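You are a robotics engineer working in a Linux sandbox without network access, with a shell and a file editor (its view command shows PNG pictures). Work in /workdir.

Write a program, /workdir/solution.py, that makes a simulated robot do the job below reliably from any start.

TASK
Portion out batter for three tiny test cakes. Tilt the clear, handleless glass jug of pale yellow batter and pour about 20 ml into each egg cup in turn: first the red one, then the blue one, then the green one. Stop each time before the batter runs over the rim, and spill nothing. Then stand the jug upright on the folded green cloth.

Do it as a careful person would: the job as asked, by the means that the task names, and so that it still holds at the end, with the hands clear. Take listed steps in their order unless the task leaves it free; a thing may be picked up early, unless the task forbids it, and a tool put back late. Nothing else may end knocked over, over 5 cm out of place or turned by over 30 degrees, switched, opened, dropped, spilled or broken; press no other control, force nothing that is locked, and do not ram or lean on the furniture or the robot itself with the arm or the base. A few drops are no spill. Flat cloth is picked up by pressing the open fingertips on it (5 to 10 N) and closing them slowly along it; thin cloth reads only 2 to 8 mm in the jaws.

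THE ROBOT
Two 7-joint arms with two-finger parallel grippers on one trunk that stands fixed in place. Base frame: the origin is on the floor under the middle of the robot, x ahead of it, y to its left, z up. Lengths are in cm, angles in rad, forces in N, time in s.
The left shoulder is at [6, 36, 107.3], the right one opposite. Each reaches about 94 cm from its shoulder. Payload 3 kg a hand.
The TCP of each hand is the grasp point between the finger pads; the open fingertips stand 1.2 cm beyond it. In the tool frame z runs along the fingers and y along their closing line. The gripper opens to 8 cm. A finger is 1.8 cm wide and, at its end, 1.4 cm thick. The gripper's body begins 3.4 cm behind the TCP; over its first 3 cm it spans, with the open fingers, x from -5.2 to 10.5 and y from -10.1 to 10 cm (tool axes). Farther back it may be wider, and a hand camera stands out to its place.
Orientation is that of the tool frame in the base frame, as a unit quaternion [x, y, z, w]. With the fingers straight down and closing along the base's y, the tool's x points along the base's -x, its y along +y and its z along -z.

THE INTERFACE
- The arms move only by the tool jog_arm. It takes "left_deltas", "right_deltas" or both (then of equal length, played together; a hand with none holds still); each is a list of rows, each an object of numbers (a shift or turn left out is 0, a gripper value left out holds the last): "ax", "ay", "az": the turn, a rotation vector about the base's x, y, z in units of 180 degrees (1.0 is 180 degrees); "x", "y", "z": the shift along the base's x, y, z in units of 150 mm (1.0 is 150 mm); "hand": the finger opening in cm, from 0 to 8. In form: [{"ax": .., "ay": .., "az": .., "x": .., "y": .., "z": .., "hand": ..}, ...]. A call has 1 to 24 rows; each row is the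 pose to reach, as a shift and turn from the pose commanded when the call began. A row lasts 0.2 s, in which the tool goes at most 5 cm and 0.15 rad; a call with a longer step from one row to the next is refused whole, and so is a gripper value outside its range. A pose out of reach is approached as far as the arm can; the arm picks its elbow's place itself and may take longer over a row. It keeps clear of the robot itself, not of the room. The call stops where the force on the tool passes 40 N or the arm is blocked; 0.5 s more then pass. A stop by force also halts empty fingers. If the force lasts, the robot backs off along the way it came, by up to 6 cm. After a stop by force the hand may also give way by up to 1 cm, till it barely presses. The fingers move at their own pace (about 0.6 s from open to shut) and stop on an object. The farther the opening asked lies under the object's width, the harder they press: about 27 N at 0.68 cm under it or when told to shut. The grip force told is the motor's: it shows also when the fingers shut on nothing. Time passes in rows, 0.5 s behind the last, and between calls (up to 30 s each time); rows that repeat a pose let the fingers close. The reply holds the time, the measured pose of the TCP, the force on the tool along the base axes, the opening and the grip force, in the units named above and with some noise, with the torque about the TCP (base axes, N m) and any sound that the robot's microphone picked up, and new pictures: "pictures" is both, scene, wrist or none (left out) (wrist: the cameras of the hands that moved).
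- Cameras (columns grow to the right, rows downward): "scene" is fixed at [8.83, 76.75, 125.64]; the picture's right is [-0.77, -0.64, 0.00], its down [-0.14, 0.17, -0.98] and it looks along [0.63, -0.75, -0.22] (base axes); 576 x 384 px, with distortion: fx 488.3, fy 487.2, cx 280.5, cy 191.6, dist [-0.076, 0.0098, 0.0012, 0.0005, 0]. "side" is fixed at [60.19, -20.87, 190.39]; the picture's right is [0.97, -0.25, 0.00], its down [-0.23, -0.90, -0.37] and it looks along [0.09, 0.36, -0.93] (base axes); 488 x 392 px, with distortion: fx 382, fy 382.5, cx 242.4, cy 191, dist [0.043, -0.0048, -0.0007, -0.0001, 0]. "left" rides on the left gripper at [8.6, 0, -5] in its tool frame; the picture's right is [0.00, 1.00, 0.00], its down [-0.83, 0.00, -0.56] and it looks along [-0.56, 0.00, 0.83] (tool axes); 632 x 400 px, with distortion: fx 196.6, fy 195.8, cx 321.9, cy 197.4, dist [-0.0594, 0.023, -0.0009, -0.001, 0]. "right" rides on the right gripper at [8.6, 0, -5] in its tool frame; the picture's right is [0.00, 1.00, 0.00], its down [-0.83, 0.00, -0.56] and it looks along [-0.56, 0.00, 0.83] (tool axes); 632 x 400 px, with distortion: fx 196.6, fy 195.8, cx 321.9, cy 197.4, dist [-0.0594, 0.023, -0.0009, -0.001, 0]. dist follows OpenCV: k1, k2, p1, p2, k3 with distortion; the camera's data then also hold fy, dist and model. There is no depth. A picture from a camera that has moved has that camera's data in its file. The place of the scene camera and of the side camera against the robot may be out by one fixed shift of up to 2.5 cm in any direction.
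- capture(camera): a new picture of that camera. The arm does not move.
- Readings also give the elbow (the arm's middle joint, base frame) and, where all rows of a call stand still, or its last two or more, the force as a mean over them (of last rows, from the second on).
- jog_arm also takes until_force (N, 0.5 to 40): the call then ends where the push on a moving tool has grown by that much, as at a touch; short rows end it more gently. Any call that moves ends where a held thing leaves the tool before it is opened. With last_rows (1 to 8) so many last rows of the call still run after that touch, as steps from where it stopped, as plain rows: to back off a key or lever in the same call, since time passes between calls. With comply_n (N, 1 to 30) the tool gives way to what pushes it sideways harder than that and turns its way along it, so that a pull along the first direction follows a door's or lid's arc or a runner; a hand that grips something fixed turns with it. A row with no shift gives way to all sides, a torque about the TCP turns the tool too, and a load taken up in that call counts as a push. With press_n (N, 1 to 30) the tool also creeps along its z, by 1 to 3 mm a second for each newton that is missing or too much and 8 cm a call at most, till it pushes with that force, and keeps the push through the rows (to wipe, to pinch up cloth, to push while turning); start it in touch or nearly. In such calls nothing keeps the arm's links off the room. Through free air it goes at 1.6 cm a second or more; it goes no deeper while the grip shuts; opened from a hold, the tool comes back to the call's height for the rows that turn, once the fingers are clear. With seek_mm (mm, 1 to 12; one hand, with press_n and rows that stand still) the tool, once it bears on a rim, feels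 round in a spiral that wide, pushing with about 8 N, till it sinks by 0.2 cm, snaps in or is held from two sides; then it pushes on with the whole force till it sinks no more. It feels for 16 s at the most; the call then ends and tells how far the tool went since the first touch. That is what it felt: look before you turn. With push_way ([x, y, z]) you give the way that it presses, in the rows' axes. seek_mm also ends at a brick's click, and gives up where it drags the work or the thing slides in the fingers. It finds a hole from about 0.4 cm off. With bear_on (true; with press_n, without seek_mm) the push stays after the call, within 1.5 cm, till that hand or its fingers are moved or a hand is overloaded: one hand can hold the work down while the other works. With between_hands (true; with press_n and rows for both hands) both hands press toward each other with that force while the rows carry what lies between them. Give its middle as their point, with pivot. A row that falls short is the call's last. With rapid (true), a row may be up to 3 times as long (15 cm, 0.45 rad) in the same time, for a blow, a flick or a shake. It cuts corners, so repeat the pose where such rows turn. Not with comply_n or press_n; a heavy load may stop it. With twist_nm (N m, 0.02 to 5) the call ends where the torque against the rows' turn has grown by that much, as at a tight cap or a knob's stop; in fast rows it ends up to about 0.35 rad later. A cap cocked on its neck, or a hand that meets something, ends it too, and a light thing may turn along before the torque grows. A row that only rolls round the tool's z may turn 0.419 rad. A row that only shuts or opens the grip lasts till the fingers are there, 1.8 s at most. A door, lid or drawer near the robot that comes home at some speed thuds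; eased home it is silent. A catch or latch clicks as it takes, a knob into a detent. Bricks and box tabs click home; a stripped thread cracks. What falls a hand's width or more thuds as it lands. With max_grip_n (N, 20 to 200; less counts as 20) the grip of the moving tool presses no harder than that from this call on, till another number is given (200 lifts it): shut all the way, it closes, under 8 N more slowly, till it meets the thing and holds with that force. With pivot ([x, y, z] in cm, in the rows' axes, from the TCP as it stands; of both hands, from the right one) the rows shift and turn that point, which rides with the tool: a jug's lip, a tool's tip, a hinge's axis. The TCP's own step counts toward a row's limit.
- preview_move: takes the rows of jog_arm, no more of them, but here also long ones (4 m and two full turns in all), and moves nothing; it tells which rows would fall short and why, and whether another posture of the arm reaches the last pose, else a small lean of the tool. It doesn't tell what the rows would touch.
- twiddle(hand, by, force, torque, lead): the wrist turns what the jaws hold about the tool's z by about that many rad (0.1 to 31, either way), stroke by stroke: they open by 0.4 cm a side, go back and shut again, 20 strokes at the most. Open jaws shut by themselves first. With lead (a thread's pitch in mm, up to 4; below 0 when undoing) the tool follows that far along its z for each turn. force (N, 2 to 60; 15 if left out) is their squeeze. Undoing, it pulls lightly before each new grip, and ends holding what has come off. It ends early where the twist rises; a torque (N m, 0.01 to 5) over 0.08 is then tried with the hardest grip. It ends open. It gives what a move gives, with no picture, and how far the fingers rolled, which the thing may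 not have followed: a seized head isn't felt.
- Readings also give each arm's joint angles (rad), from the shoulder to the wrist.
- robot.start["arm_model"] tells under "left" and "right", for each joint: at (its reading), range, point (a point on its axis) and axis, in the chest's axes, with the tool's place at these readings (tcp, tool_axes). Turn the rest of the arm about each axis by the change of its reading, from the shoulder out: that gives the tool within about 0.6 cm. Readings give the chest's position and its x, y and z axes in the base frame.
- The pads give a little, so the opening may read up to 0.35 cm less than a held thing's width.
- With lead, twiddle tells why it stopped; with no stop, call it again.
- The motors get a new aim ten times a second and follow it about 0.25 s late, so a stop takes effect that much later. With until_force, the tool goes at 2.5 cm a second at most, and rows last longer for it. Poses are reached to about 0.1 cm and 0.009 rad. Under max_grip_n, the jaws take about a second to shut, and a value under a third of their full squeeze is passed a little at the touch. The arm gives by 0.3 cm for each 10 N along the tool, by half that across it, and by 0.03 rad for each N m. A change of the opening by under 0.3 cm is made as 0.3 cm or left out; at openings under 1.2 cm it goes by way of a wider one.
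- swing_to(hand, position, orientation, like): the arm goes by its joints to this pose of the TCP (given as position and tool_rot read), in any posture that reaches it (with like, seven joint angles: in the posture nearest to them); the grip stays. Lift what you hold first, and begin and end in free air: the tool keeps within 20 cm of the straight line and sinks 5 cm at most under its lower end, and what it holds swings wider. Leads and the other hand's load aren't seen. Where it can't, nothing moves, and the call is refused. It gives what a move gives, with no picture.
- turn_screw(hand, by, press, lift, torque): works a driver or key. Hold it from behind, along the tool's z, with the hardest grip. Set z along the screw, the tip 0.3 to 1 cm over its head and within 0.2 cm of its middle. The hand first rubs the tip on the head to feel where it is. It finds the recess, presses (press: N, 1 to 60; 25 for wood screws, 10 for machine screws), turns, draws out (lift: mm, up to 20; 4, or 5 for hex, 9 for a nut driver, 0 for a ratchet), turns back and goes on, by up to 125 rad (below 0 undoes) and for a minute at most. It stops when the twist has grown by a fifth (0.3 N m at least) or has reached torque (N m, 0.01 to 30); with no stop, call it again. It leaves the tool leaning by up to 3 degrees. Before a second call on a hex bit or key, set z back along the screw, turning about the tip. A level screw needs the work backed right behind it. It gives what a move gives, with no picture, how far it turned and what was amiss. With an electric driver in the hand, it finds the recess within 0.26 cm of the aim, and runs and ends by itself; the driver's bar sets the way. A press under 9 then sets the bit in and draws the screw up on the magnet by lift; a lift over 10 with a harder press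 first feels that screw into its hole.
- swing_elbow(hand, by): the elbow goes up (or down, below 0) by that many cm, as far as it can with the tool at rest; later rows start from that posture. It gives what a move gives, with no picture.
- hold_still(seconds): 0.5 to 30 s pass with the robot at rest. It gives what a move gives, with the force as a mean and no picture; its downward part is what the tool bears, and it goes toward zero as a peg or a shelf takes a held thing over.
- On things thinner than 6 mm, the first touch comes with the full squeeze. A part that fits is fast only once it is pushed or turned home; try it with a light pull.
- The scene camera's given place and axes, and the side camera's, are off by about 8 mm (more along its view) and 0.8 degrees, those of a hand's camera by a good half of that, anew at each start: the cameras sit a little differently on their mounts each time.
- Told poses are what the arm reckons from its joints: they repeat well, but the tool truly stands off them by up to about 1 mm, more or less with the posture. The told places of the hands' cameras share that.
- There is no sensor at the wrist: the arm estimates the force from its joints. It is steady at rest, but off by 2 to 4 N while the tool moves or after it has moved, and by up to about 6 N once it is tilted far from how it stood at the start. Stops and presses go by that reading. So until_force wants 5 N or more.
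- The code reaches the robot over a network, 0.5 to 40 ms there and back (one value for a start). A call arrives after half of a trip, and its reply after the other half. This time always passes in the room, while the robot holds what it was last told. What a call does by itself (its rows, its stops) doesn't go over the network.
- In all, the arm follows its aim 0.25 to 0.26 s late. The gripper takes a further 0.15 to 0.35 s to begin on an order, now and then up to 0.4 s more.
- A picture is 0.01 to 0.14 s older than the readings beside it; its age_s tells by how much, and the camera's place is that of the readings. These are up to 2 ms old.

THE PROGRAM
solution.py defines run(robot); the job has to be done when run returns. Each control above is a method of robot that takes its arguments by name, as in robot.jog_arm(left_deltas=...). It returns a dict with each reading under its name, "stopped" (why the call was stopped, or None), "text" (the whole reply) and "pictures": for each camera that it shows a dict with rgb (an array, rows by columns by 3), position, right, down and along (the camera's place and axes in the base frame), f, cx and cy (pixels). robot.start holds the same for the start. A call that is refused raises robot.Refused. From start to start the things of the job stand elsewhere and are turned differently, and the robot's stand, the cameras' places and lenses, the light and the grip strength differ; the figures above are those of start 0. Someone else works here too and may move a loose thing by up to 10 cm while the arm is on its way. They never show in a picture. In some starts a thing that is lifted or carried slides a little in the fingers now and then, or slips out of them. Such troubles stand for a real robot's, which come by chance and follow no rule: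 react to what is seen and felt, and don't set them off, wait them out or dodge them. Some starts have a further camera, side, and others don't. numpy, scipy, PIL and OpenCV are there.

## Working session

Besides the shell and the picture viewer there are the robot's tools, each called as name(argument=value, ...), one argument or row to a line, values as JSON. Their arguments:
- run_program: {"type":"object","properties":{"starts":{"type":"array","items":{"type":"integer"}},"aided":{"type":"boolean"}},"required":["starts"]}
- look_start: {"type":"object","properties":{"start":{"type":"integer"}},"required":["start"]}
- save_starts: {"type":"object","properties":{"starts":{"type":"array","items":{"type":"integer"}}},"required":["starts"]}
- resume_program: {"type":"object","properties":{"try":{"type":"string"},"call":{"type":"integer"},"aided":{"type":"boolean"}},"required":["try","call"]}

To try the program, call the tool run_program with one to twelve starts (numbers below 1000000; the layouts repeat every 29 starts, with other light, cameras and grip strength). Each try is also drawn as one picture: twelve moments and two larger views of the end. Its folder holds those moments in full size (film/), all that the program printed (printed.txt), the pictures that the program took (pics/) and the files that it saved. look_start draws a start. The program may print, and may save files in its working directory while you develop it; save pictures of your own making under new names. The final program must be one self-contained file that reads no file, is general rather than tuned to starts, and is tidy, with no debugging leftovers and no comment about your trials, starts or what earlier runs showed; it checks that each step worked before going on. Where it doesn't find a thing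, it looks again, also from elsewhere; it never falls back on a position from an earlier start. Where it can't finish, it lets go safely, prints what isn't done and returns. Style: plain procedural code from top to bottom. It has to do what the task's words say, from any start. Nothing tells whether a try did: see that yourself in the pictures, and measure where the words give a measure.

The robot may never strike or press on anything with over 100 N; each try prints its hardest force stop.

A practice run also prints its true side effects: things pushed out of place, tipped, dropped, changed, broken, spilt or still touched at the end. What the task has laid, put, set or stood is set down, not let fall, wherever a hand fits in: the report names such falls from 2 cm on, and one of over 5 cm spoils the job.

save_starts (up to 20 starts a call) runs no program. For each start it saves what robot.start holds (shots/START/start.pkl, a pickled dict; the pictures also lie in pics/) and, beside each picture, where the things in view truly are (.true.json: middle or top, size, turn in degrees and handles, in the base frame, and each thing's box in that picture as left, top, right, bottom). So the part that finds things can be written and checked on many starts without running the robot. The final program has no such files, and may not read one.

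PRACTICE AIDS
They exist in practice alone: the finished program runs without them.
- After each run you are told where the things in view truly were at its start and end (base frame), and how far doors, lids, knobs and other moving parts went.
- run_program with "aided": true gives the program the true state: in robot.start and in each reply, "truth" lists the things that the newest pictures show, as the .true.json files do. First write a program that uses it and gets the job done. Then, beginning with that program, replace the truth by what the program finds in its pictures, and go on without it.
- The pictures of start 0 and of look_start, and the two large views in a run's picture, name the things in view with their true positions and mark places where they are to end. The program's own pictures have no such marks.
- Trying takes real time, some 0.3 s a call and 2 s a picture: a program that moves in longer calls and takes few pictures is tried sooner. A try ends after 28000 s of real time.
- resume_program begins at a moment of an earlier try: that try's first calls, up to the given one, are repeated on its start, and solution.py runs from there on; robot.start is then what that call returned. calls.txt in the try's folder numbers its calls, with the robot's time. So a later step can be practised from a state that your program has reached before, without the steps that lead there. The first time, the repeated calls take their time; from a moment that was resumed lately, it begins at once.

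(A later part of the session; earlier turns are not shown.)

```bash
cd /workdir && ls && cat build.sh && wc -l src/*.py && cat src/a_head.py src/b_arm.py src/c_plan.py
```

```text
base.py
build.sh
camlib.py
e1.py
e2.py
e3.py
e4.py
e5.py
k1.py
kin.py
lay.py
lib.py
mont.py
mont2.py
mt.py
ov.py
pics
runlib.py
runs
shots
solution.py
src
src_v1
start0
study.py
t1.py
t10.py
t2.py
t3.py
t4.py
t5.py
t6.py
t7.py
t8.py
t9.py
truthlib.py
#!/bin/bash
cd /workdir; cat src/[a-f]_*.py > solution.py
[ -n "$1" ] && cat src/z_dev.py >> solution.py
[ "$1" = dry ] && cat src/z_dry.py >> solution.py
python3 -c "import ast;ast.parse(open('solution.py').read())"; wc -l solution.py
   55 src/a_head.py
  140 src/b_arm.py
  113 src/c_plan.py
  251 src/d_see.py
  145 src/e_move.py
  275 src/f_job.py
   40 src/x_cal.py
   71 src/z_dev.py
    9 src/z_dry.py
 1099 total
"""Pour 20 ml of batter into each of three egg cups and stand the jug on the cloth.

The right hand takes the jug from the side and tips it forward over each cup, while
the left hand's camera watches the level rise. Where the right arm cannot get at the
jug or the cloth, the left arm carries the jug for that stretch.
Lengths are in cm, angles in degrees, volumes in ml.
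"""
import time

import cv2
import numpy as np
from scipy.optimize import least_squares
from scipy.spatial.transform import Rotation

TOP = 91.0                                  # height of the worktop
UP = np.array([0.0, 0.0, 1.0])
RIGHT_SHOULDER = np.array([6.0, -36.0])
HANDS = ("left", "right")
CUPS = ("red", "blue", "green")
PORTION = 20.0

CUP_HEIGHT, CUP_RADIUS = 4.3, 2.27
CUP_FOOT, CUP_RIM = (0.1, 1.85), (4.2, 2.3)  # height and radius of its outline's two rings
CUP_INSIDE = np.array([[0.35, 1.55], [1.7, 1.47], [3.0, 1.7], [4.3, 2.05]])
JUG_HEIGHT, JUG_RADIUS = 12.0, 4.05
BATTER_RADIUS, JUG_TAPER = 3.5, 0.045       # the batter at the jug's foot; widening per cm
CLOTH_HEIGHT, CLOTH_SIDE, CLOTH_RADIUS = 1.7, 13.5, 8.5

GRIP_HEIGHT = 5.9                           # the tapered jug fits the jaws only low down
GRIP_PITCH = 12.0                           # lifts the hand's body over the cups
GRIP_DEPTH = 0.95                           # the jug's axis beyond the TCP when it meets the palm
STAND_OFF = 5.8                             # from here back the fingers clear the jug
CARRY_TILT = 28.0                           # well short of the tilt at which batter runs
STEEPEST = 76.0
LIP_PAST = 0.7                              # the stream clings and falls this far behind the lip
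OVER_CUPS, OVER_JUG = 10.0, 13.5            # lifts that take the jug or a hand over things
POURER = ("right", 1)                       # the hand and bend that reach every cup
NUDGE = 0.45                                # the palm pushes the jug this far to seat it
STOP_LEAD = 0.8                             # seconds for which batter still comes after a stop
OFF_COURSE = np.array([0.6, 0.6, 0.6, 2.5, 2.5])
CAMERA = np.array([8.62, 0.0, -5.14])         # hand camera in the tool frame
CAMERA_AXES = np.array([[0, 1, 0], [-0.8267, 0, -0.5626], [-0.5626, 0, 0.8267]])
FINGER_EDGES = (((6.71, -3.25), (6.71, -2.3)), ((6.71, -2.3), (5.62, -0.68)),   # tool y and z
                ((5.47, -0.65), (5.44, 0.9)), ((5.44, 0.9), (4.95, 0.9)),
                ((4.95, 0.9), (4.97, -0.65)))


class GiveUp(Exception):
    """The job cannot be carried on."""


class Setback(GiveUp):
    """A step went wrong but may be tried again."""


# ---------------------------------------------------------------- arm geometry
# A pose is x, y, z of the TCP, the fingers' heading and their pitch below level.

def way(heading):
    """Level unit vector."""
    return np.array([np.cos(np.radians(heading)), np.sin(np.radians(heading)), 0.0])


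def bearing(vector):
    return np.degrees(np.arctan2(vector[1], vector[0]))


def apart(place, other):
    return np.linalg.norm(place[:2] - other[:2])


def turn(rotvec):
    return cv2.Rodrigues(np.asarray(rotvec, float))[0]


def turn_between(start, end):
    return Rotation.from_matrix(end @ start.T).as_rotvec()


def tool_axes(heading, pitch):
    """Tool orientation with the camera on top and the fingers pitched down from level."""
    ahead, sin, cos = way(heading), np.sin(np.radians(pitch)), np.cos(np.radians(pitch))
    x, z = ahead * sin + UP * cos, ahead * cos - UP * sin
    return np.column_stack([x, np.cross(z, x), z])


def arm_model(start, hand):
    told = start["arm_model"][hand]
    chest, axes = np.array(start["chest position"]), np.array(start["chest axes"])
    spins = np.array(told["axis"]) @ axes
    return {"hand": hand, "side": 1 if hand == "right" else -1,
            "at": np.array(told["at"]), "range": np.array(told["range"]).T,
            "points": np.array(told["point"]) @ axes + chest,
            "spins": spins / np.linalg.norm(spins, axis=1, keepdims=True),
            "tcp": np.array(told["tcp"]) @ axes + chest,
            "axes": (np.array(told["tool_axes"]) @ axes).T}


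def forward(arm, joints):
    """TCP, tool axes, and each joint's point and axis."""
    rot, shift, points, spins = np.eye(3), np.zeros(3), [], []
    for point, spin, angle in zip(arm["points"], arm["spins"], joints - arm["at"]):
        points.append(rot @ point + shift)
        spins.append(rot @ spin)
        step = turn(spins[-1] * angle)
        rot, shift = step @ rot, step @ (shift - points[-1]) + points[-1]
    return rot @ arm["tcp"] + shift, rot @ arm["axes"], np.array(points), np.array(spins)


def outward(arm, place):
    """Heading from the shoulder to a place."""
    return bearing(place - arm["points"][0])


def posture(arm, pose, bend):
    """Joint angles for a pose, or None. bend is +1 with the wrist on the arm's outer side
    and -1 with it on the inner side; a hand that holds the jug cannot change between them."""
    place, axes = pose[:3], tool_axes(*pose[3:])
    roll = np.interp(pose[4], [0, 70], [2.1, 0.8])
    joints = np.array([np.radians(outward(arm, place)) * arm["side"], 0.5, 0.0, 1.7,
                       bend * roll, 0.9, bend * (2.7 - roll)])
    low, high = arm["range"] + [[0.1], [-0.1]]
    low[[3, 5]] = 0.65, 0.4                 # a straight elbow or wrist lets the arm wander
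    for _ in range(30):
        tcp, tool, points, spins = forward(arm, joints)
        error = np.r_[(place - tcp) / 30, turn_between(tool, axes)]
        if np.abs(error).max() < 2e-3:
            return joints if abs(joints[2]) < 0.6 else None
        jacobian = np.vstack([np.cross(spins, tcp - points).T / 30, spins.T])
        jacobian[:, 2] *= 0.6
        step = jacobian.T @ np.linalg.solve(jacobian @ jacobian.T + 0.002 * np.eye(6), error)
        step[2] *= 0.6
        joints = np.clip(joints + step * min(1, 0.5 / np.abs(step).max()), low, high)
    return None


HAND_BALLS = np.array(
    [[0, y, z, radius] for y in (-7.8, -4.5, 4.5, 7.8) for z, radius in ((-5.2, 1.9), (-8.2, 2.55))]
    + [[0, y, z, 1.1] for y in (-4.7, -5.6, 4.7, 5.6) for z in (0.2, -2.3)]
    + [[-3.2, y, z, 2.0] for y in (-1.5, 1.5) for z in (-5.5, -7.5)]
    + [[0, 0, z, 4.6] for z in (-13, -17.5, -22)] + [[8.6, 0, -5.5, 2.3], [0, 6.5, -13, 3.0]])


def arm_balls(arm, joints):
    """Hand, wrist and forearm as rows of x, y, z, radius."""
    tcp, tool, points, spins = forward(arm, joints)
    wrist, elbow = points[4], points[3]
    back = spins[4] * np.sign(spins[4] @ (elbow - wrist))
    links = [[*(wrist + back * along + spins[5] * aside), radius] for along, aside, radius in
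             ((0, 0, 5.2), (0, 7.5, 4.5), (7, 8, 3.5), (14, 6, 4), (22, 1, 6), (30, 0, 6))]
    return np.vstack([np.c_[tcp + HAND_BALLS[:, :3] @ tool.T, HAND_BALLS[:, 3]],
                      links, [*elbow, 7]])


def jug_balls(pose):
    """The held jug as rows of x, y, z, radius."""
    angles = np.radians(np.arange(0, 360, 30))
    local = [[x - GRIP_HEIGHT, radius * np.sin(a), GRIP_DEPTH + radius * np.cos(a)]
             for x, radius in ((0.6, 3.2), (2.5, 3.3), (4.5, 3.4), (7, 3.5), (11.4, 3.6))
             for a in angles]
    axes = tool_axes(pose[3], pose[4] - GRIP_PITCH)
    return np.c_[pose[:3] + local @ axes.T, np.full(len(local), 0.6)]


def gap_to_things(balls, things, skip=()):
    """Least distance from the balls to the things on the worktop, taken as upright drums."""
    least = 99.0
    for name, place in things.items():
        if name not in skip:
            radius, height = {"jug": (JUG_RADIUS + 0.2, JUG_HEIGHT),
                              "cloth": (CLOTH_RADIUS, CLOTH_HEIGHT)
                              }.get(name, (CUP_RADIUS, CUP_HEIGHT))
            aside = np.linalg.norm(balls[:, :2] - place[:2], axis=1) - radius
            above = balls[:, 2] - place[2] - height
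            gaps = np.hypot(np.maximum(aside, 0), np.maximum(above, 0)) - balls[:, 3]
            least = min(least, gaps.min())
    return least


def gap_to_room(balls, things):
    """Least distance to the kitchen's clutter, which may stand anywhere behind the job's
    things or beside them to the left; negative if the wrist would touch the worktop."""
    places = np.array(list(things.values()))
    behind = places[:, 0].max() + 10 - balls[:, 0]
    beside = np.maximum(places[:, 1].max() + 12 - balls[:, 1], places[:, 0].min() + 8 - balls[:, 0])
    if (balls[:, 2] - balls[:, 3]).min() < TOP + 0.5:
        return -1.0
    return (np.minimum(behind, beside) - balls[:, 3]).min()


def gap_between(balls, others):
    distances = np.linalg.norm(balls[:, None, :3] - others[None, :, :3], axis=2)
    return (distances - balls[:, None, 3] - others[None, :, 3]).min()


# ---------------------------------------------------------------- choosing poses

def perch(arm, bend, aside=40.0):
    """A pose high in front of the worktop, aside from the robot's middle."""
    place = np.array([54.0, -aside * arm["side"], TOP + 30])
    return np.r_[place, outward(arm, place) + 42 * arm["side"] * bend, 20.0]


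def grip_pose(foot, heading, back=GRIP_DEPTH, rise=0.0):
    """The hand at a jug that stands at foot."""
    return np.r_[foot - way(heading) * back + UP * (GRIP_HEIGHT + rise), heading, GRIP_PITCH]


def plan_grip(arm, bend, foot, things):
    """Best way to take or leave the jug at foot, as (score, heading), or None."""
    choices = []
    skip = ("jug", "cloth") if foot[2] > TOP + 0.5 else ("jug",)
    for slant in range(26, 80, 5):
        heading = outward(arm, foot) + arm["side"] * bend * slant
        gap = 3.0
        for back in (GRIP_DEPTH - 0.6, 3.0, STAND_OFF):
            joints = posture(arm, grip_pose(foot, heading, back), bend)
            if joints is None or abs(joints[4]) > 2.65:
                break
            balls = arm_balls(arm, joints)
            gap = min(gap, gap_to_things(balls, things, skip),
                      gap_to_room(balls, {**things, "spot": foot}))
            if gap < 0.5:
                break
        else:
            choices.append((gap - 0.02 * abs(slant - 42), heading))
    return max(choices, default=None)


def pour_pose(cup, heading, tilt, rise):
    """The hand with the jug's lip over the cup, as low as the jug's foot allows."""
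    height = max(JUG_HEIGHT * np.cos(np.radians(tilt)) + 1.0, CUP_HEIGHT + 3.0) + rise
    lip = tool_axes(heading, tilt) @ [JUG_HEIGHT - GRIP_HEIGHT, 0, GRIP_DEPTH + JUG_RADIUS]
    return np.r_[cup + way(heading) * LIP_PAST + UP * height - lip, heading, tilt + GRIP_PITCH]


def watch_choices(arm, cup, things):
    """Poses from which the left camera looks into a cup, as (cost, pose, side, balls): side
    is the camera's bearing from the cup, and the balls cover the arm on its way there."""
    choices = []
    for side in range(60, 151, 15):
        for distance in (13, 16, 19, 22, 26):
            for heading in (side - 180, side - 155):
                camera = cup + way(side) * distance + UP * (CUP_HEIGHT + distance)
                pose = np.r_[camera - tool_axes(heading, 24) @ CAMERA, heading, 24]
                if outward(arm, pose[:3]) - heading < 15:
                    continue
                postures = [posture(arm, pose + [0, 0, rise, 0, 0], 1) for rise in (0, 8)]
                if any(joints is None for joints in postures):
                    continue
                balls = np.vstack([arm_balls(arm, joints) for joints in postures])
                if gap_to_things(balls, things, ("jug",)) > 2.5 and gap_to_room(balls, things) > 0:
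                    choices.append((distance + (heading > side - 180), pose, side, balls))
    return choices


def plan_pour(arms, name, things):
    """Heading and extra height of the jug and the watching pose for one cup, or None."""
    arm, cup = arms["right"], things[name]
    watches = watch_choices(arms["left"], cup, things)
    best = None
    for rise in (0.0, 1.5, 3.0, 4.5):
        for slant in range(29, 102, 6):
            heading = outward(arm, cup) + slant
            poses = [pour_pose(cup, heading, tilt, height) for tilt, height in
                     ((CARRY_TILT, 6), (40, rise), (50, rise), (60, rise), (STEEPEST, rise))]
            jug = np.vstack([jug_balls(pose) for pose in poses])
            gap = gap_to_things(jug, things, ("jug", name))
            postures = [posture(arm, pose, POURER[1]) for pose in poses] if gap > 0.9 else [None]
            if any(joints is None for joints in postures):
                continue
            balls = np.vstack([arm_balls(arm, joints) for joints in postures])
            if gap_to_room(balls, things) < 0 or gap_to_things(balls, things, ("jug",)) < 0.9:
                continue
            balls = np.vstack([balls, jug[::3]])
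            for cost, pose, side, watcher in watches:
                facing = side - heading             # 0 from the front, 90 from the jug's side
                room = gap_between(balls, watcher)
                cost += (0.15 * max(0, facing - 75) + 0.1 * max(0, 50 - facing)
                         + 3 * max(0, 2.5 - gap) + max(0, 6 - room) + 6 * rise)
                if facing < 115 and room > 3.5 and (best is None or cost < best["cost"]):
                    best = {"cost": cost, "heading": heading, "rise": rise, "watch": pose}
        if best:
            return best
    return None


def plan_spot(arms, giver, takers, things):
    """A free place on the worktop where giver can leave the jug and one of takers get it,
    or None. Each of these is a hand and its bend."""
    places = np.array(list(things.values()))
    low, high = places.min(axis=0), places.max(axis=0)
    spots = table_of(np.arange(low[0] + 5, max(high[0], low[0] + 16), 3),
                     np.arange(max(low[1], -22), 28, 3), TOP).reshape(-1, 3)
    best = (0.0, None)
    for spot in sorted(spots, key=lambda spot: apart(spot, places.mean(axis=0))):
        room = gap_to_things(np.array([[*spot, JUG_RADIUS]]), things, ("jug",)) - 2.5
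        given = room > best[0] and plan_grip(arms[giver[0]], giver[1], spot, things)
        if given and given[0] > best[0]:
            taken = [plan_grip(arms[hand], bend, spot, things) or (0,) for hand, bend in takers]
            score = min(room, given[0], max(taken)[0])
            if score > best[0]:
                best = (score, spot)
        if best[0] > 2.2:
            break
    return best[1]
```

```bash
cd /workdir && cat src/d_see.py
```

```text
# ---------------------------------------------------------------- seeing

def project(picture, points):
    """Pixel columns and rows of points; far outside the picture for those out of view."""
    offset = points - picture["position"]
    depth = np.maximum(offset @ picture["along"], 0.01)
    x, y = offset @ picture["right"] / depth, offset @ picture["down"] / depth
    k1, k2, p1, p2, k3 = picture["dist"]
    r2 = np.minimum(x * x + y * y, 5.0)
    scale = 1 + r2 * (k1 + r2 * (k2 + r2 * k3))
    column = picture["cx"] + picture["f"] * (x * scale + 2 * p1 * x * y + p2 * (r2 + 2 * x * x))
    row = picture["cy"] + picture["fy"] * (y * scale + 2 * p2 * x * y + p1 * (r2 + 2 * y * y))
    return column.astype(np.float32), row.astype(np.float32)


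def colours(picture, points):
    """Red, green and blue at a table of points; NaN outside the picture."""
    found = cv2.remap(picture["smooth"], *project(picture, points), cv2.INTER_LINEAR,
                      borderMode=cv2.BORDER_CONSTANT, borderValue=(np.nan,) * 3)
    return np.moveaxis(found, -1, 0)


def table_of(xs, ys, height):
    return np.dstack([*np.meshgrid(xs, ys), np.full((len(ys), len(xs)), height)])


def developed(picture, balance):
    return {**picture, "smooth": cv2.GaussianBlur(np.float32(picture["rgb"] / balance), (0, 0), 0.6)}


def colour_cast(picture):
    """The balance under which the worktop is grey."""
    grid = table_of(np.arange(62, 92), np.arange(-38, 46), TOP)
    worktop = colours(developed(picture, 1.0), grid) + 3
    return np.nanmedian(worktop / worktop.mean(axis=0), axis=(1, 2))


def tint(picture, name, points):
    """How much the picture has a thing's colour at points: 1 on it, 0 on the worktop."""
    red, green, blue = colours(picture, points)
    light = red + green + blue + 40
    if name == "finger":
        return light / 400
    if name == "surface":
        return (red + green - 1.4 * blue) / 200
    if name == "red":
        excess = (red - green - 1.3 * abs(green - blue)) / 0.18
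    elif name == "blue":
        excess = (blue - np.maximum(red, 0.8 * green)) / 0.16
    elif name == "jug":
        excess = (np.minimum(red, green) - blue - 0.4 * abs(red - green)) / 0.085
        light = np.minimum(light, 420)      # glare pales the batter
    else:
        excess = (green - np.maximum(red, blue)) / 0.13
    return np.clip(excess / light, -0.4 if name == "jug" else 0, 1)


def fit_curve(picture, name, shape, values, reaches, pull=0.0):
    """Adjusts values until the curves shape(values) lie where the thing's colour ends.
    Returns them, and the share of the curves that lies on a clear edge."""
    values = np.array(values, float)
    for reach in reaches:
        curves = shape(values)
        points = np.vstack(curves)
        along = np.vstack([np.gradient(curve, axis=0) for curve in curves])
        out = np.cross(along, picture["position"] - points)
        out /= np.linalg.norm(out, axis=1, keepdims=True)
        pixel = np.linalg.norm(points - picture["position"], axis=1) / picture["f"]
        offsets = np.linspace(-1, 1, 41) * np.maximum(reach, 2 * pixel)[:, None]
        probes = points[:, None] + offsets[..., None] * out[:, None]
        gap = (1.5 * pixel[:, None] * out)[:, None]
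        drops = np.nan_to_num(tint(picture, name, probes - gap) - tint(picture, name, probes + gap))
        peaks = np.maximum(drops - 0.75 * drops.max(axis=1, keepdims=True), 0) + 1e-9
        peaks *= abs(np.arange(41) - drops.argmax(axis=1)[:, None]) <= 4 * pixel[:, None] / (
            offsets[:, 1:2] - offsets[:, :1])
        edges = points + out * (np.sum(peaks * offsets, axis=1) / peaks.sum(axis=1))[:, None]
        weights = np.clip(drops.max(axis=1) / 0.3, 0, 1)
        before = values

        def misses(trial):
            away = np.sum((np.vstack(shape(trial)) - edges) * out, axis=1) / pixel
            return np.r_[away * weights, 0.3 * (trial - before), pull * trial]

        values = least_squares(misses, values, loss="cauchy", max_nfev=15,
                               f_scale=max(0.6, reach / 4 / pixel.mean())).x
    clear = (abs(misses(values)[:len(points)]) < 1.5 * weights) & (weights > 0.5)
    return values, clear.mean()


def best_shift(picture, name, points, out, shifts):
    """The shift that best lays points where the thing's colour ends in the directions out."""
    moved = points + shifts[:, None]
    drops = tint(picture, name, moved - out) - tint(picture, name, moved + out)
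    return shifts[np.nansum(np.clip(drops, -0.4, 0.4), axis=1).argmax()]


def camera_mount(picture):
    """How a hand camera really sits against its told pose, judged by the white backs of the
    open fingers: a shift and a turn (degrees) in the tool frame, and how well they show."""
    view = {**picture, "position": CAMERA, **dict(zip(("right", "down", "along"), CAMERA_AXES))}
    edges = [np.linspace([0.9, *start], [0.9, *end], 12)[2:-2] for start, end in FINGER_EDGES]
    edges += [edge[::-1] * [1, -1, 1] for edge in edges]
    points = np.vstack(edges)
    out = np.vstack([np.cross(np.gradient(edge, axis=0), [1, 0, 0]) for edge in edges])
    out *= 0.17 / np.linalg.norm(out, axis=1, keepdims=True)
    shifts = np.mgrid[-1.6:1.7:0.2, -1:1.1:0.2, -1.6:1.7:0.2].reshape(3, -1).T
    guess = -best_shift(view, "finger", points, out, shifts)

    def shape(values):
        turned = turn(np.radians(values[3:]))
        return [(edge - CAMERA - values[:3]) @ turned + CAMERA for edge in edges]

    return fit_curve(view, "finger", shape, [*guess, 0, 0, 0], (0.25, 0.15, 0.1, 0.1, 0.1),
                     pull=[0, 0, 0, 0.6, 0.6, 0.6])


def corrected(picture, mount):
    """The picture with its camera's true pose."""
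    tool = np.array([picture["right"], picture["down"], picture["along"]]).T @ CAMERA_AXES
    axes = CAMERA_AXES @ turn(np.radians(mount[3:])).T @ tool.T
    return {**picture, "position": picture["position"] + tool @ mount[:3],
            **dict(zip(("right", "down", "along"), axes))}


def outline(picture, foot, low, high):
    """Silhouette of an upright cone between two (height, radius) rings: its far top edge,
    near bottom edge and two sides."""
    eye = picture["position"] - foot
    radius = low[1] + (high[1] - low[1]) * (eye[2] - low[0]) / (high[0] - low[0])
    side = np.degrees(np.arccos(np.clip(radius / np.hypot(*eye[:2]), 0, 0.98)))
    curves = []
    for angles, rings in ((np.linspace(side, 360 - side, 32), [high]),
                          (np.linspace(-side, side, 16), [low]),
                          ([side], np.linspace(low, high, 8)), ([-side], np.linspace(high, low, 8))):
        angles, rings = np.radians(bearing(eye) + np.array(angles)), np.array(rings)
        out = np.c_[np.cos(angles), np.sin(angles), 0 * angles]
        curves.append(foot + out * rings[:, 1:] + UP * rings[:, :1])
    return curves


def fit_cup(picture, name, guess, reaches=(1.2, 0.6, 0.3, 0.2)):
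    """Foot of a cup near guess, and how well its outline shows."""
    def shape(values):
        swell = np.array([0, 0.25 * np.tanh(values[2])])    # blur widens or narrows what shows
        return outline(picture, np.r_[values[:2], TOP], CUP_FOOT + swell, CUP_RIM + swell)[:2]

    values, share = fit_curve(picture, name, shape, [*guess[:2], 0], reaches, pull=[0, 0, 1.5])
    return np.r_[values[:2], TOP], share


def fit_jug(picture, guess):
    """Foot of the jug near guess, the batter's level in it, and how well its outline shows."""
    def shape(values):
        heights = np.array([0.25, np.clip(values[2], 2, 10)])
        radii = BATTER_RADIUS + JUG_TAPER * heights + 0.15 * np.tanh(values[3])
        return outline(picture, np.r_[values[:2], guess[2]], *np.c_[heights, radii])

    values, share = fit_curve(picture, "jug", shape, [*guess[:2], 6.5, 0], (2, 1.2, 0.6, 0.3, 0.2),
                              pull=[0, 0, 0, 1.5])
    return np.r_[values[:2], guess[2]], values[2], share


def fit_surface(picture, pose, level):
    """Where the batter's surface crosses the axis of the held jug, from the TCP in the jug's
    axes (up, right, ahead), and how well the surface's edge shows."""
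    tilt = pose[4] - GRIP_PITCH
    axes, angles = tool_axes(pose[3], tilt), np.radians(np.arange(0, 360, 6))
    spokes = np.c_[np.cos(angles) * np.tan(np.radians(tilt)), -np.sin(angles), np.cos(angles)]
    radii = BATTER_RADIUS + JUG_TAPER * (level + BATTER_RADIUS * spokes[:, :1])
    edge = pose[:3] + (radii * spokes) @ axes.T
    shifts = np.mgrid[-5.5:1.5:0.2, -0.2:0.3:0.2, -0.6:2:0.15].reshape(3, -1).T
    shifts += [level - GRIP_HEIGHT, 0, GRIP_DEPTH]
    guess = best_shift(picture, "surface", edge, 0.13 * spokes @ axes.T, shifts @ axes.T) @ axes
    return fit_curve(picture, "surface", lambda centre: [edge + axes @ centre], guess,
                     (0.25, 0.15, 0.1))


def fit_cloth(green, guess):
    """Middle of the square round the green points near guess, and how well its size agrees."""
    place, sides = guess[:2], (0, 0)
    for reach in (14, 11, 10):
        points = np.float32(green[np.linalg.norm(green - place, axis=1) < reach])
        if len(points) > 100:
            place, sides, _ = cv2.minAreaRect(points)
    return np.r_[place, TOP], 1 - abs(np.array(sides) - CLOTH_SIDE).max() / 8


def find(picture, name, near=None):
    """Foot of a thing and how well it shows, or None. The picture is laid flat at half the
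    thing's height; blobs of its colour and size are then tested against its shape."""
    base = TOP if near is None else near[2]
    height, size = {"jug": (5.0, 3.5), "cloth": (0.9, 5.5)}.get(name, (2.5, 2.0))
    grid = table_of(np.arange(45, 105, 0.5), np.arange(-55, 65, 0.5), base + height)
    mask = np.float32(tint(picture, name, grid) > 0.45)
    blobs = cv2.GaussianBlur(mask, (0, 0), 1.4 * size) - cv2.GaussianBlur(mask, (0, 0), 4 * size)
    if near is not None:
        blobs[np.linalg.norm(grid[..., :2] - near[:2], axis=2) > 14] = 0
    if name in CUPS or name == "jug" and near is None:     # what is out of reach is clutter
        blobs[np.linalg.norm(grid[..., :2] - RIGHT_SHOULDER, axis=2) > 99] = 0
    guesses = [] if near is None else [near]
    while blobs.max() > 0.2 and len(guesses) < 3:
        guesses.append(np.r_[grid.reshape(-1, 3)[blobs.argmax(), :2], base])
        blobs[np.linalg.norm(grid[..., :2] - guesses[-1][:2], axis=2) < 2.5 * size] = 0
    best = None
    for guess in guesses:
        if name == "cloth":
            solid = cv2.morphologyEx(mask, cv2.MORPH_OPEN, np.ones((3, 3))) > 0
            place, share = fit_cloth(grid[solid][:, :2], guess)
        elif name == "jug":
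            place, level, share = fit_jug(picture, guess)
            share *= 2.2 < level < 10
        else:
            place, share = fit_cup(picture, name, guess)
        away = np.linalg.norm(grid[..., :2] - place[:2], axis=2)
        share *= 1 - mask[abs(away - 2.6 * size) < 0.4 * size].mean()
        if share > 0.52 and (best is None or share > best[1]):
            best = place, share
    return best


def cup_level(picture, name, cup):
    """Height to which the batter stands on a cup's far inner wall; 0 while none shows.
    A low percentile round the wall leaves out the stream, splashes and highlights."""
    eye = picture["position"]
    heights = np.arange(0.6, CUP_HEIGHT, 0.03)
    angles = np.radians(bearing(cup - eye) + np.linspace(-55, 55, 23))[:, None]
    radii = np.interp(heights, *CUP_INSIDE.T)
    wall = cup + np.dstack([radii * np.cos(angles), radii * np.sin(angles), heights + 0 * angles])
    at_rim = eye + (wall - eye) * (TOP + CUP_HEIGHT - eye[2]) / (wall[..., 2:] - eye[2])
    at_rim = at_rim[..., :2] - cup[:2]
    hidden = (np.linalg.norm(at_rim, axis=2) > 1.75) & (at_rim @ (eye - cup)[:2] > 0)
    red, green, blue = colours(picture, wall)
    pale, own, least = {"red": (green, red, 0.58), "blue": (red, blue, 0.9),
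                        "green": (red, green, 0.84)}[name]
    shown = (~hidden).sum(axis=0) >= 9
    heights = heights[shown]
    ratio, light = (np.nanpercentile(np.where(hidden, np.nan, values)[:, shown], 35, axis=0)
                    for values in (pale / (own + 10), pale))
    count = np.argmin(np.r_[ratio > least, False])
    if count < 4 or count == len(heights):
        return 0.0 if count < 4 else CUP_HEIGHT
    falls = -np.gradient(light) * (abs(heights - heights[count]) < 0.45)
    peak = np.maximum(falls - 0.5 * falls.max(), 0) + 1e-9
    return float(peak @ heights / peak.sum())


def cup_volume(level):
    heights = np.linspace(CUP_INSIDE[0, 0], max(level, CUP_INSIDE[0, 0]), 30)
    return np.pi * np.mean(np.interp(heights, *CUP_INSIDE.T) ** 2) * (heights[-1] - heights[0])
```

```bash
cd /workdir && cat src/e_move.py src/f_job.py
```

```text
# ---------------------------------------------------------------- moving and looking
# rig holds the robot and all that is known: the last reading, the commanded poses, where
# the things are, which hand holds the jug and how far the jug has slid in it.

def measured_pose(reading, hand):
    axes = Rotation.from_quat(reading[hand + "_tool_rot"]).as_matrix()
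    heading = bearing(axes[:, 1]) + 90
    pitch = np.degrees(np.arctan2(-axes[2, 2], axes[2, 0]))
    return np.r_[reading[hand + "_position"], (heading + 180) % 360 - 180, pitch]


def holds(rig, hand):
    return rig["hold"] is not None and rig["hold"][0] == hand


def other_hand(hand):
    return HANDS[1 - HANDS.index(hand)]


def move(rig, hand, poses, stride=3.5, swing=7.0, **options):
    """Takes a hand through poses in rows of at most stride cm and swing degrees.
    Returns whether it got there; if not, it stays where it was stopped."""
    steps, last = [], rig["pose"][hand]
    for pose in poses:
        length = max(np.linalg.norm((pose - last)[:3]) / stride,
                     np.linalg.norm((pose - last)[3:]) / swing)
        steps += list(np.linspace(last, pose, int(np.ceil(length)) + 1)[1:])
        last = pose
    for first in range(0, len(steps), 24):
        origin = rig["pose"][hand]
        rows = [dict(zip(("x", "y", "z", "ax", "ay", "az"), np.r_[
            (step - origin)[:3] / 15,
            turn_between(tool_axes(*origin[3:]), tool_axes(*step[3:])) / np.pi].tolist()))
            for step in steps[first:first + 24]]
        reading = rig["reading"] = rig["robot"].jog_arm(**{hand + "_deltas": rows}, **options)
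        reached = measured_pose(reading, hand)
        cut_short = reading["stopped"] or "out of reach" in reading["text"]
        rig["pose"][hand] = reached if cut_short else steps[first + len(rows) - 1]
        if holds(rig, hand) and not in_jaws(reading[hand + "_width"]):
            rig["hold"] = None
            raise Setback("the jug slipped out of the fingers")
        if cut_short or np.any(abs(reached - rig["pose"][hand]) > OFF_COURSE):
            return False
    return True


def go(rig, hand, poses, **options):
    if not move(rig, hand, poses, **options):
        raise Setback(f"the {hand} arm did not get to its pose")


def in_jaws(width):
    return 6.5 < width < 7.99


def travel(rig, hand, pose):
    """Up, across and down, over whatever stands on the worktop."""
    carrying = holds(rig, hand)
    ends = np.array([rig["pose"][hand], pose])
    ends[:, 2] = np.maximum(ends[:, 2], TOP + GRIP_HEIGHT + (OVER_CUPS if carrying else OVER_JUG))
    go(rig, hand, [*ends, pose], **({"stride": 2.2, "swing": 4.0} if carrying else {}))


def park(rig, hand, bend=None):
    """Takes a hand out of the way. There an empty one swings into the posture of that bend."""
    arm, old = rig["arms"][hand], rig["bend"].get(hand)
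    if old:
        travel(rig, hand, perch(arm, old))
    bend = bend or old or 1
    pose = perch(arm, bend)
    joints = posture(arm, pose, bend)
    if holds(rig, hand) or old and abs(joints - rig["reading"][hand + "_joint angles"]).max() < 0.5:
        return
    rig["reading"] = rig["robot"].swing_to(
        hand=hand, position=pose[:3].tolist(), like=joints.tolist(),
        orientation=Rotation.from_matrix(tool_axes(*pose[3:])).as_quat().tolist())
    if (np.any(abs(measured_pose(rig["reading"], hand) - pose) > OFF_COURSE)
            or rig["reading"][hand + "_joint angles"][4] * bend < 0):
        raise GiveUp(f"the {hand} arm did not swing round")
    rig["pose"][hand], rig["bend"][hand] = pose, bend


def set_jaws(rig, hand, opening):
    rig["reading"] = rig["robot"].jog_arm(**{hand + "_deltas": [{"hand": opening}] * 5})
    return rig["reading"][hand + "_width"]


def snap(rig, hand, calibrate=False):
    """A picture from a hand's camera. Until the open fingers have shown clearly in one,
    it may also serve to find how the camera sits."""
    picture, camera = rig["robot"].capture(camera=hand)["pictures"][hand], rig["camera"][hand]
    picture = developed(picture, camera["balance"])
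    if calibrate and camera["share"] < 0.9 and hand in rig["bend"] and not holds(rig, hand):
        mount, share = camera_mount(picture)
        if share > camera["share"]:
            camera.update(mount=mount, share=share)
    return corrected(picture, camera["mount"])


def look(rig, hand, name=None):
    """Looks for each thing near its last place, and notes the one asked for and those that
    have been moved or show better than before. Returns the picture, or None if the thing
    asked for is not in it."""
    picture, things, seen = snap(rig, hand, calibrate=True), rig["things"], name is None
    for other, last in things.items():
        found = not (other == "jug" and rig["hold"]) and find(picture, other, last)
        if found:
            distance = np.linalg.norm(found[0] - picture["position"])
            if other == name or found[1] > 0.8 and (
                    distance < rig["seen from"][other] or apart(found[0], last) > 1 + distance / 30):
                things[other], rig["seen from"][other] = found[0], distance
                seen |= other == name
    return picture if seen else None


def unmoved(things, before, slack=1.5):
    return all(apart(things[name], before[name]) < slack for name in things)


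def search(rig, names):
    """Finds things anywhere on the worktop: from where the empty hands stand and, failing
    that, from other viewpoints with the arms out of the way."""
    best = {}
    for aside in (None, 40, 22, 4):
        for hand in HANDS if aside == 40 else ():
            park(rig, hand, None if holds(rig, hand) else 1)
        for hand in [hand for hand in HANDS if not holds(rig, hand)]:
            if aside:
                travel(rig, hand, perch(rig["arms"][hand], 1, aside))
            picture = snap(rig, hand, calibrate=True)
            for name in names:
                found = find(picture, name)
                if found:
                    merit = found[1] - np.linalg.norm(found[0] - picture["position"]) / 150
                    if name not in best or merit > best[name][0]:
                        best[name] = merit, found[0]
            if aside:
                park(rig, hand)
        if len(best) == len(names):
            for name in names:
                rig["things"][name], rig["seen from"][name] = best[name][1], 60.0
            return
    raise GiveUp("these cannot be found: " + ", ".join(set(names) - set(best)))


# ---------------------------------------------------------------- taking and leaving the jug

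def take_jug(rig, hand, bend):
    """One attempt to pick the jug up. It ends early if the jug turns out to stand elsewhere."""
    things = rig["things"]
    park(rig, other_hand(hand))
    if rig["bend"].get(hand) != bend:
        park(rig, hand, bend)
    for _ in range(4):
        plan = plan_grip(rig["arms"][hand], bend, things["jug"], things)
        if plan is None:
            return
        heading, before = plan[1], dict(things)
        for back, rise in ((STAND_OFF + 4, OVER_JUG), (STAND_OFF, 0.0)):
            travel(rig, hand, grip_pose(things["jug"], heading, back, rise))
            picture = look(rig, hand, "jug")
            if picture is None:
                park(rig, hand)
                return search(rig, ["jug"])
            if not unmoved(things, before):
                break
        else:
            rig["level"] = fit_jug(picture, things["jug"])[1]
            return close_in(rig, hand, bend, heading)


def close_in(rig, hand, bend, heading):
    """Slides the jaws round the jug until the palm nudges it, grips it and starts to lift."""
    foot = rig["things"]["jug"]
    home = grip_pose(foot, heading, GRIP_DEPTH - NUDGE)
    away = grip_pose(foot, heading, STAND_OFF)
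    go(rig, hand, [away], stride=1.0)
    if (move(rig, hand, [grip_pose(foot, heading, GRIP_DEPTH + 0.8)], stride=0.8)
            and move(rig, hand, [home], stride=0.25) and in_jaws(set_jaws(rig, hand, 0))):
        centre, share = fit_surface(snap(rig, hand), home, rig["level"])
        if share > 0.4 and centre[2] < GRIP_DEPTH + 0.5:
            rig.update({"hold": (hand, bend), "level": centre[0] + GRIP_HEIGHT, "firm": True,
                        "slide": np.array([0, 0, centre[2] - GRIP_DEPTH]), "next tilt": None})
            return go(rig, hand, [home + [0, 0, 1, 0, 0]], stride=0.5)
    set_jaws(rig, hand, 8)
    go(rig, hand, [away], stride=1.0)


def seated(rig, pose):
    """The pose that puts the jug, as it now sits in the fingers, where pose means it to be."""
    return pose - np.r_[tool_axes(pose[3], pose[4] - GRIP_PITCH) @ rig["slide"], 0, 0]


def check_hold(rig):
    """Notes how far the jug has slid in the fingers, and whether it is still fit to pour."""
    hand = rig["hold"][0]
    centre, share = fit_surface(snap(rig, hand), rig["pose"][hand], rig["level"])
    slide = (centre - [rig["level"] - GRIP_HEIGHT, 0, GRIP_DEPTH]) * [1, 0, 1]
    if np.linalg.norm(slide - rig["slide"]) > 0.35:
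        rig["slide"], rig["next tilt"] = slide, None
    rig["firm"] = share > 0.4 and rig["slide"][0] > -1.5 and rig["slide"][2] < 0.7


def leave_jug(rig, foot, heading):
    """Lowers the jug until it rests at foot, lets go and backs off. If it meets something
    early or nothing at all, it is lifted again."""
    hand = rig["hold"][0]
    rest = seated(rig, grip_pose(foot, heading))
    go(rig, hand, [rest + [0, 0, 6, 0, 0]], stride=1.5)
    touch = np.inf
    for stride in (0.5, 0.2, 0.2, 0.2, 0.2):    # a true touch comes twice at the same height
        if move(rig, hand, [rest - [0, 0, 0.9, 0, 0]], stride=stride, until_force=7):
            break
        touch, earlier = rig["pose"][hand][2], touch
        if abs(touch - earlier) < 0.25:
            if touch > rest[2] + 0.9:
                break
            set_jaws(rig, hand, 8)
            rig["hold"], rig["things"]["jug"], rig["seen from"]["jug"] = None, foot, 60.0
            back = np.r_[way(heading) * STAND_OFF, 0, 0]
            return go(rig, hand, [rig["pose"][hand] - back], stride=0.8)
    go(rig, hand, [rest + [0, 0, OVER_CUPS, 0, 0]], stride=1.5)


def hover(rig, foot, heading, name=None):
    """Carries the jug over foot; then the free hand looks at what lies under it.
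    Returns whether the thing asked for was seen."""
    hand = rig["hold"][0]
    other = other_hand(hand)
    park(rig, other, 1)
    travel(rig, hand, seated(rig, grip_pose(foot, heading, rise=OVER_CUPS)))
    arm = rig["arms"][other]
    travel(rig, other, perch(arm, 1, min(45 - arm["side"] * foot[1], 40)))
    check_hold(rig)
    return look(rig, other, name) is not None


def pass_jug(rig, takers):
    """One step toward having the jug freshly held by one of takers, which are (hand, bend)."""
    arms, things = rig["arms"], rig["things"]
    if rig["hold"] is None:
        for choices in (takers, [(hand, bend) for hand in HANDS for bend in (-1, 1)]):
            plans = {hold: plan_grip(arms[hold[0]], hold[1], things["jug"], things)
                     for hold in choices}
            if any(plans.values()):
                return take_jug(rig, *max(filter(plans.get, plans), key=plans.get))
        raise GiveUp("neither hand can get at the jug")
    hand, bend = rig["hold"]
    spot = plan_spot(arms, rig["hold"], takers, things)
    if spot is None:
        raise GiveUp("there is no free place to set the jug down")
    heading, before = plan_grip(arms[hand], bend, spot, things)[1], dict(things)
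    hover(rig, spot, heading)
    if unmoved(things, before):
        leave_jug(rig, spot, heading)


# ---------------------------------------------------------------- pouring

def pour(rig, name, plan):
    """Tips the jug a little further whenever the batter comes too slowly, and tips it back
    just before the cup has its portion, or at once if the cup or the jug shifts."""
    cup, width = rig["things"][name], rig["reading"]["right_width"]

    def at(tilt):
        return seated(rig, pour_pose(cup, plan["heading"], tilt, plan["rise"]))

    def shifted():
        return abs(rig["reading"]["right_width"] - width) > 0.025

    onset = np.degrees(np.arctan2(JUG_HEIGHT + 0.5 - rig["level"], 3.7))
    tilt = rig["next tilt"] or onset - 5
    limit = min(onset + 14, STEEPEST)
    go(rig, "right", [at(angle) for angle in np.linspace(CARRY_TILT, tilt - 5, 6)],
       stride=1.5, swing=2.5)
    if not shifted():
        go(rig, "right", [at(tilt)], swing=0.7)
    now, tipped, times, volumes = 0.0, -9.0, [], []
    while tilt < limit and not shifted():
        picture = snap(rig, "left")
        place, share = fit_cup(picture, name, cup, (0.3, 0.2))
        times.append(now)
        volumes.append(cup_volume(cup_level(picture, name, cup)))
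        rate = max(volumes[-1] - np.interp(now - 1.3, times, volumes), 0) / 1.3
        if (share < 0.3 or apart(place, cup) > 0.6
                or volumes[-1] + min(rate, 4) * STOP_LEAD > PORTION - 0.5):
            break
        if volumes[-1] == 0 or rate < 0.7 and now - tipped > 1.9:
            tilt += 0.3
            go(rig, "right", [at(tilt)])
            now = tipped = now + 0.85
        else:
            time.sleep(0.25)
            now += 0.3
    go(rig, "right", [at(tilt - 7)], swing=3.5)
    rig["next tilt"] = tilt - 1.5 if volumes and volumes[-1] > 0 and not shifted() else None
    rig["reading"] = rig["robot"].hold_still(seconds=1.5)
    go(rig, "right", [at(angle) for angle in np.linspace(tilt - 10, CARRY_TILT, 5)],
       stride=1.5, swing=3.0)
    if tilt >= limit:
        raise GiveUp(f"no more batter arrives in the {name} cup")


def fill_cup(rig, name):
    """One step toward the cup's portion. Returns whether the cup has it."""
    things = rig["things"]
    if rig["hold"] != POURER or not rig["firm"]:
        return pass_jug(rig, [POURER])
    plan, before = plan_pour(rig["arms"], name, things), dict(things)
    if plan is None:
        raise GiveUp(f"the {name} cup is out of reach")
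    park(rig, "left", 1)
    travel(rig, "right", seated(rig, pour_pose(things[name], plan["heading"], CARRY_TILT, OVER_CUPS)))
    travel(rig, "left", plan["watch"])
    for _ in range(5):
        picture = look(rig, "left", name)
        if picture is None:
            park(rig, "left")
            return search(rig, [name])
        volume = cup_volume(cup_level(picture, name, things[name]))
        gained, rig["poured"][name] = volume - rig["poured"][name], volume
        rig["level"] -= gained / (np.pi * (BATTER_RADIUS + JUG_TAPER * rig["level"]) ** 2)
        if volume > PORTION - 3:
            print(f"The {name} cup holds about {volume:.0f} ml.")
            return True
        check_hold(rig)
        if not rig["firm"] or not unmoved(things, before):
            return False
        pour(rig, name, plan)
    raise GiveUp(f"the {name} cup does not fill")


# ---------------------------------------------------------------- the job

def stand_on_cloth(rig):
    """One step toward the jug's place on the cloth. Returns whether it stands there."""
    arms, things = rig["arms"], rig["things"]
    foot = things["cloth"] + UP * CLOTH_HEIGHT
    if rig["hold"] is None and apart(things["jug"], foot) < 2.5:
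        return True
    plans = {(hand, bend): plan_grip(arms[hand], bend, foot, things)
             for hand in HANDS for bend in (-1, 1)}
    takers = [hold for hold in plans if plans[hold]]
    if not takers:
        raise GiveUp("the cloth is out of reach")
    if rig["hold"] not in takers:
        return pass_jug(rig, takers)
    hand, heading = rig["hold"][0], plans[rig["hold"]][1]
    if not hover(rig, foot, heading, "cloth"):
        return search(rig, ["cloth"])
    if apart(things["cloth"], foot) < 3:
        foot = things["cloth"] + UP * CLOTH_HEIGHT
        leave_jug(rig, foot, heading)
    if rig["hold"] is None:
        travel(rig, hand, grip_pose(foot, heading, STAND_OFF + 4, OVER_JUG))
        if look(rig, hand, "jug") is None:
            search(rig, ["jug"])
    return False


def recover(rig):
    """After a setback: the hands go up and away, and everything is looked for afresh."""
    for hand in ("left", "right"):
        pose = rig["pose"].get(hand)
        if holds(rig, hand):
            upright = min(pose[4], GRIP_PITCH + CARRY_TILT)
            go(rig, hand, [np.r_[pose[:3] + 3 * UP, pose[3], upright]], stride=1.5, swing=3.0)
        elif pose is not None:
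            set_jaws(rig, hand, 8)
            move(rig, hand, [pose + np.r_[UP - 4 * way(pose[3]), 0, 0]], stride=1.0)
        park(rig, hand)
    search(rig, [name for name in rig["things"] if name != "jug" or rig["hold"] is None])


def persist(rig, step, *details):
    """Repeats a step until it reports its goal reached."""
    setbacks = 0
    for _ in range(25):
        try:
            if step(rig, *details):
                return
        except Setback as setback:
            setbacks += 1
            if setbacks > 3:
                raise
            print(f"Trying again, because {setback}.")
            recover(rig)
    raise GiveUp("repeated attempts came to nothing")


def clear_away(rig):
    """Stands a jug that is still held back on the worktop and takes the hands away."""
    for _ in range(3):
        if rig["hold"]:
            pass_jug(rig, [rig["hold"]])
    for hand in HANDS:
        park(rig, hand)


def run(robot):
    rig = {"robot": robot, "reading": robot.start, "pose": {}, "bend": {},
           "arms": {hand: arm_model(robot.start, hand) for hand in HANDS},
           "camera": {hand: {"balance": colour_cast(robot.start["pictures"][hand]),
                             "mount": np.zeros(6), "share": 0.6} for hand in HANDS},
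           "things": {}, "seen from": {}, "poured": dict.fromkeys(CUPS, 0.0),
           "hold": None, "slide": None, "firm": False, "level": None, "next tilt": None}
    left_to_do = [f"filling the {name} cup" for name in CUPS] + ["standing the jug on the cloth"]
    try:
        search(rig, [*CUPS, "jug", "cloth"])
        for name in CUPS:
            persist(rig, fill_cup, name)
            left_to_do.pop(0)
        persist(rig, stand_on_cloth)
        print("The jug stands on the cloth.")
    except (GiveUp, robot.Refused) as trouble:
        print(f"Stopped, because {trouble}. Not done: {', '.join(left_to_do)}.")
    try:
        clear_away(rig)
    except (GiveUp, robot.Refused) as trouble:
        print(f"The hands could not be cleared, because {trouble}.")
```

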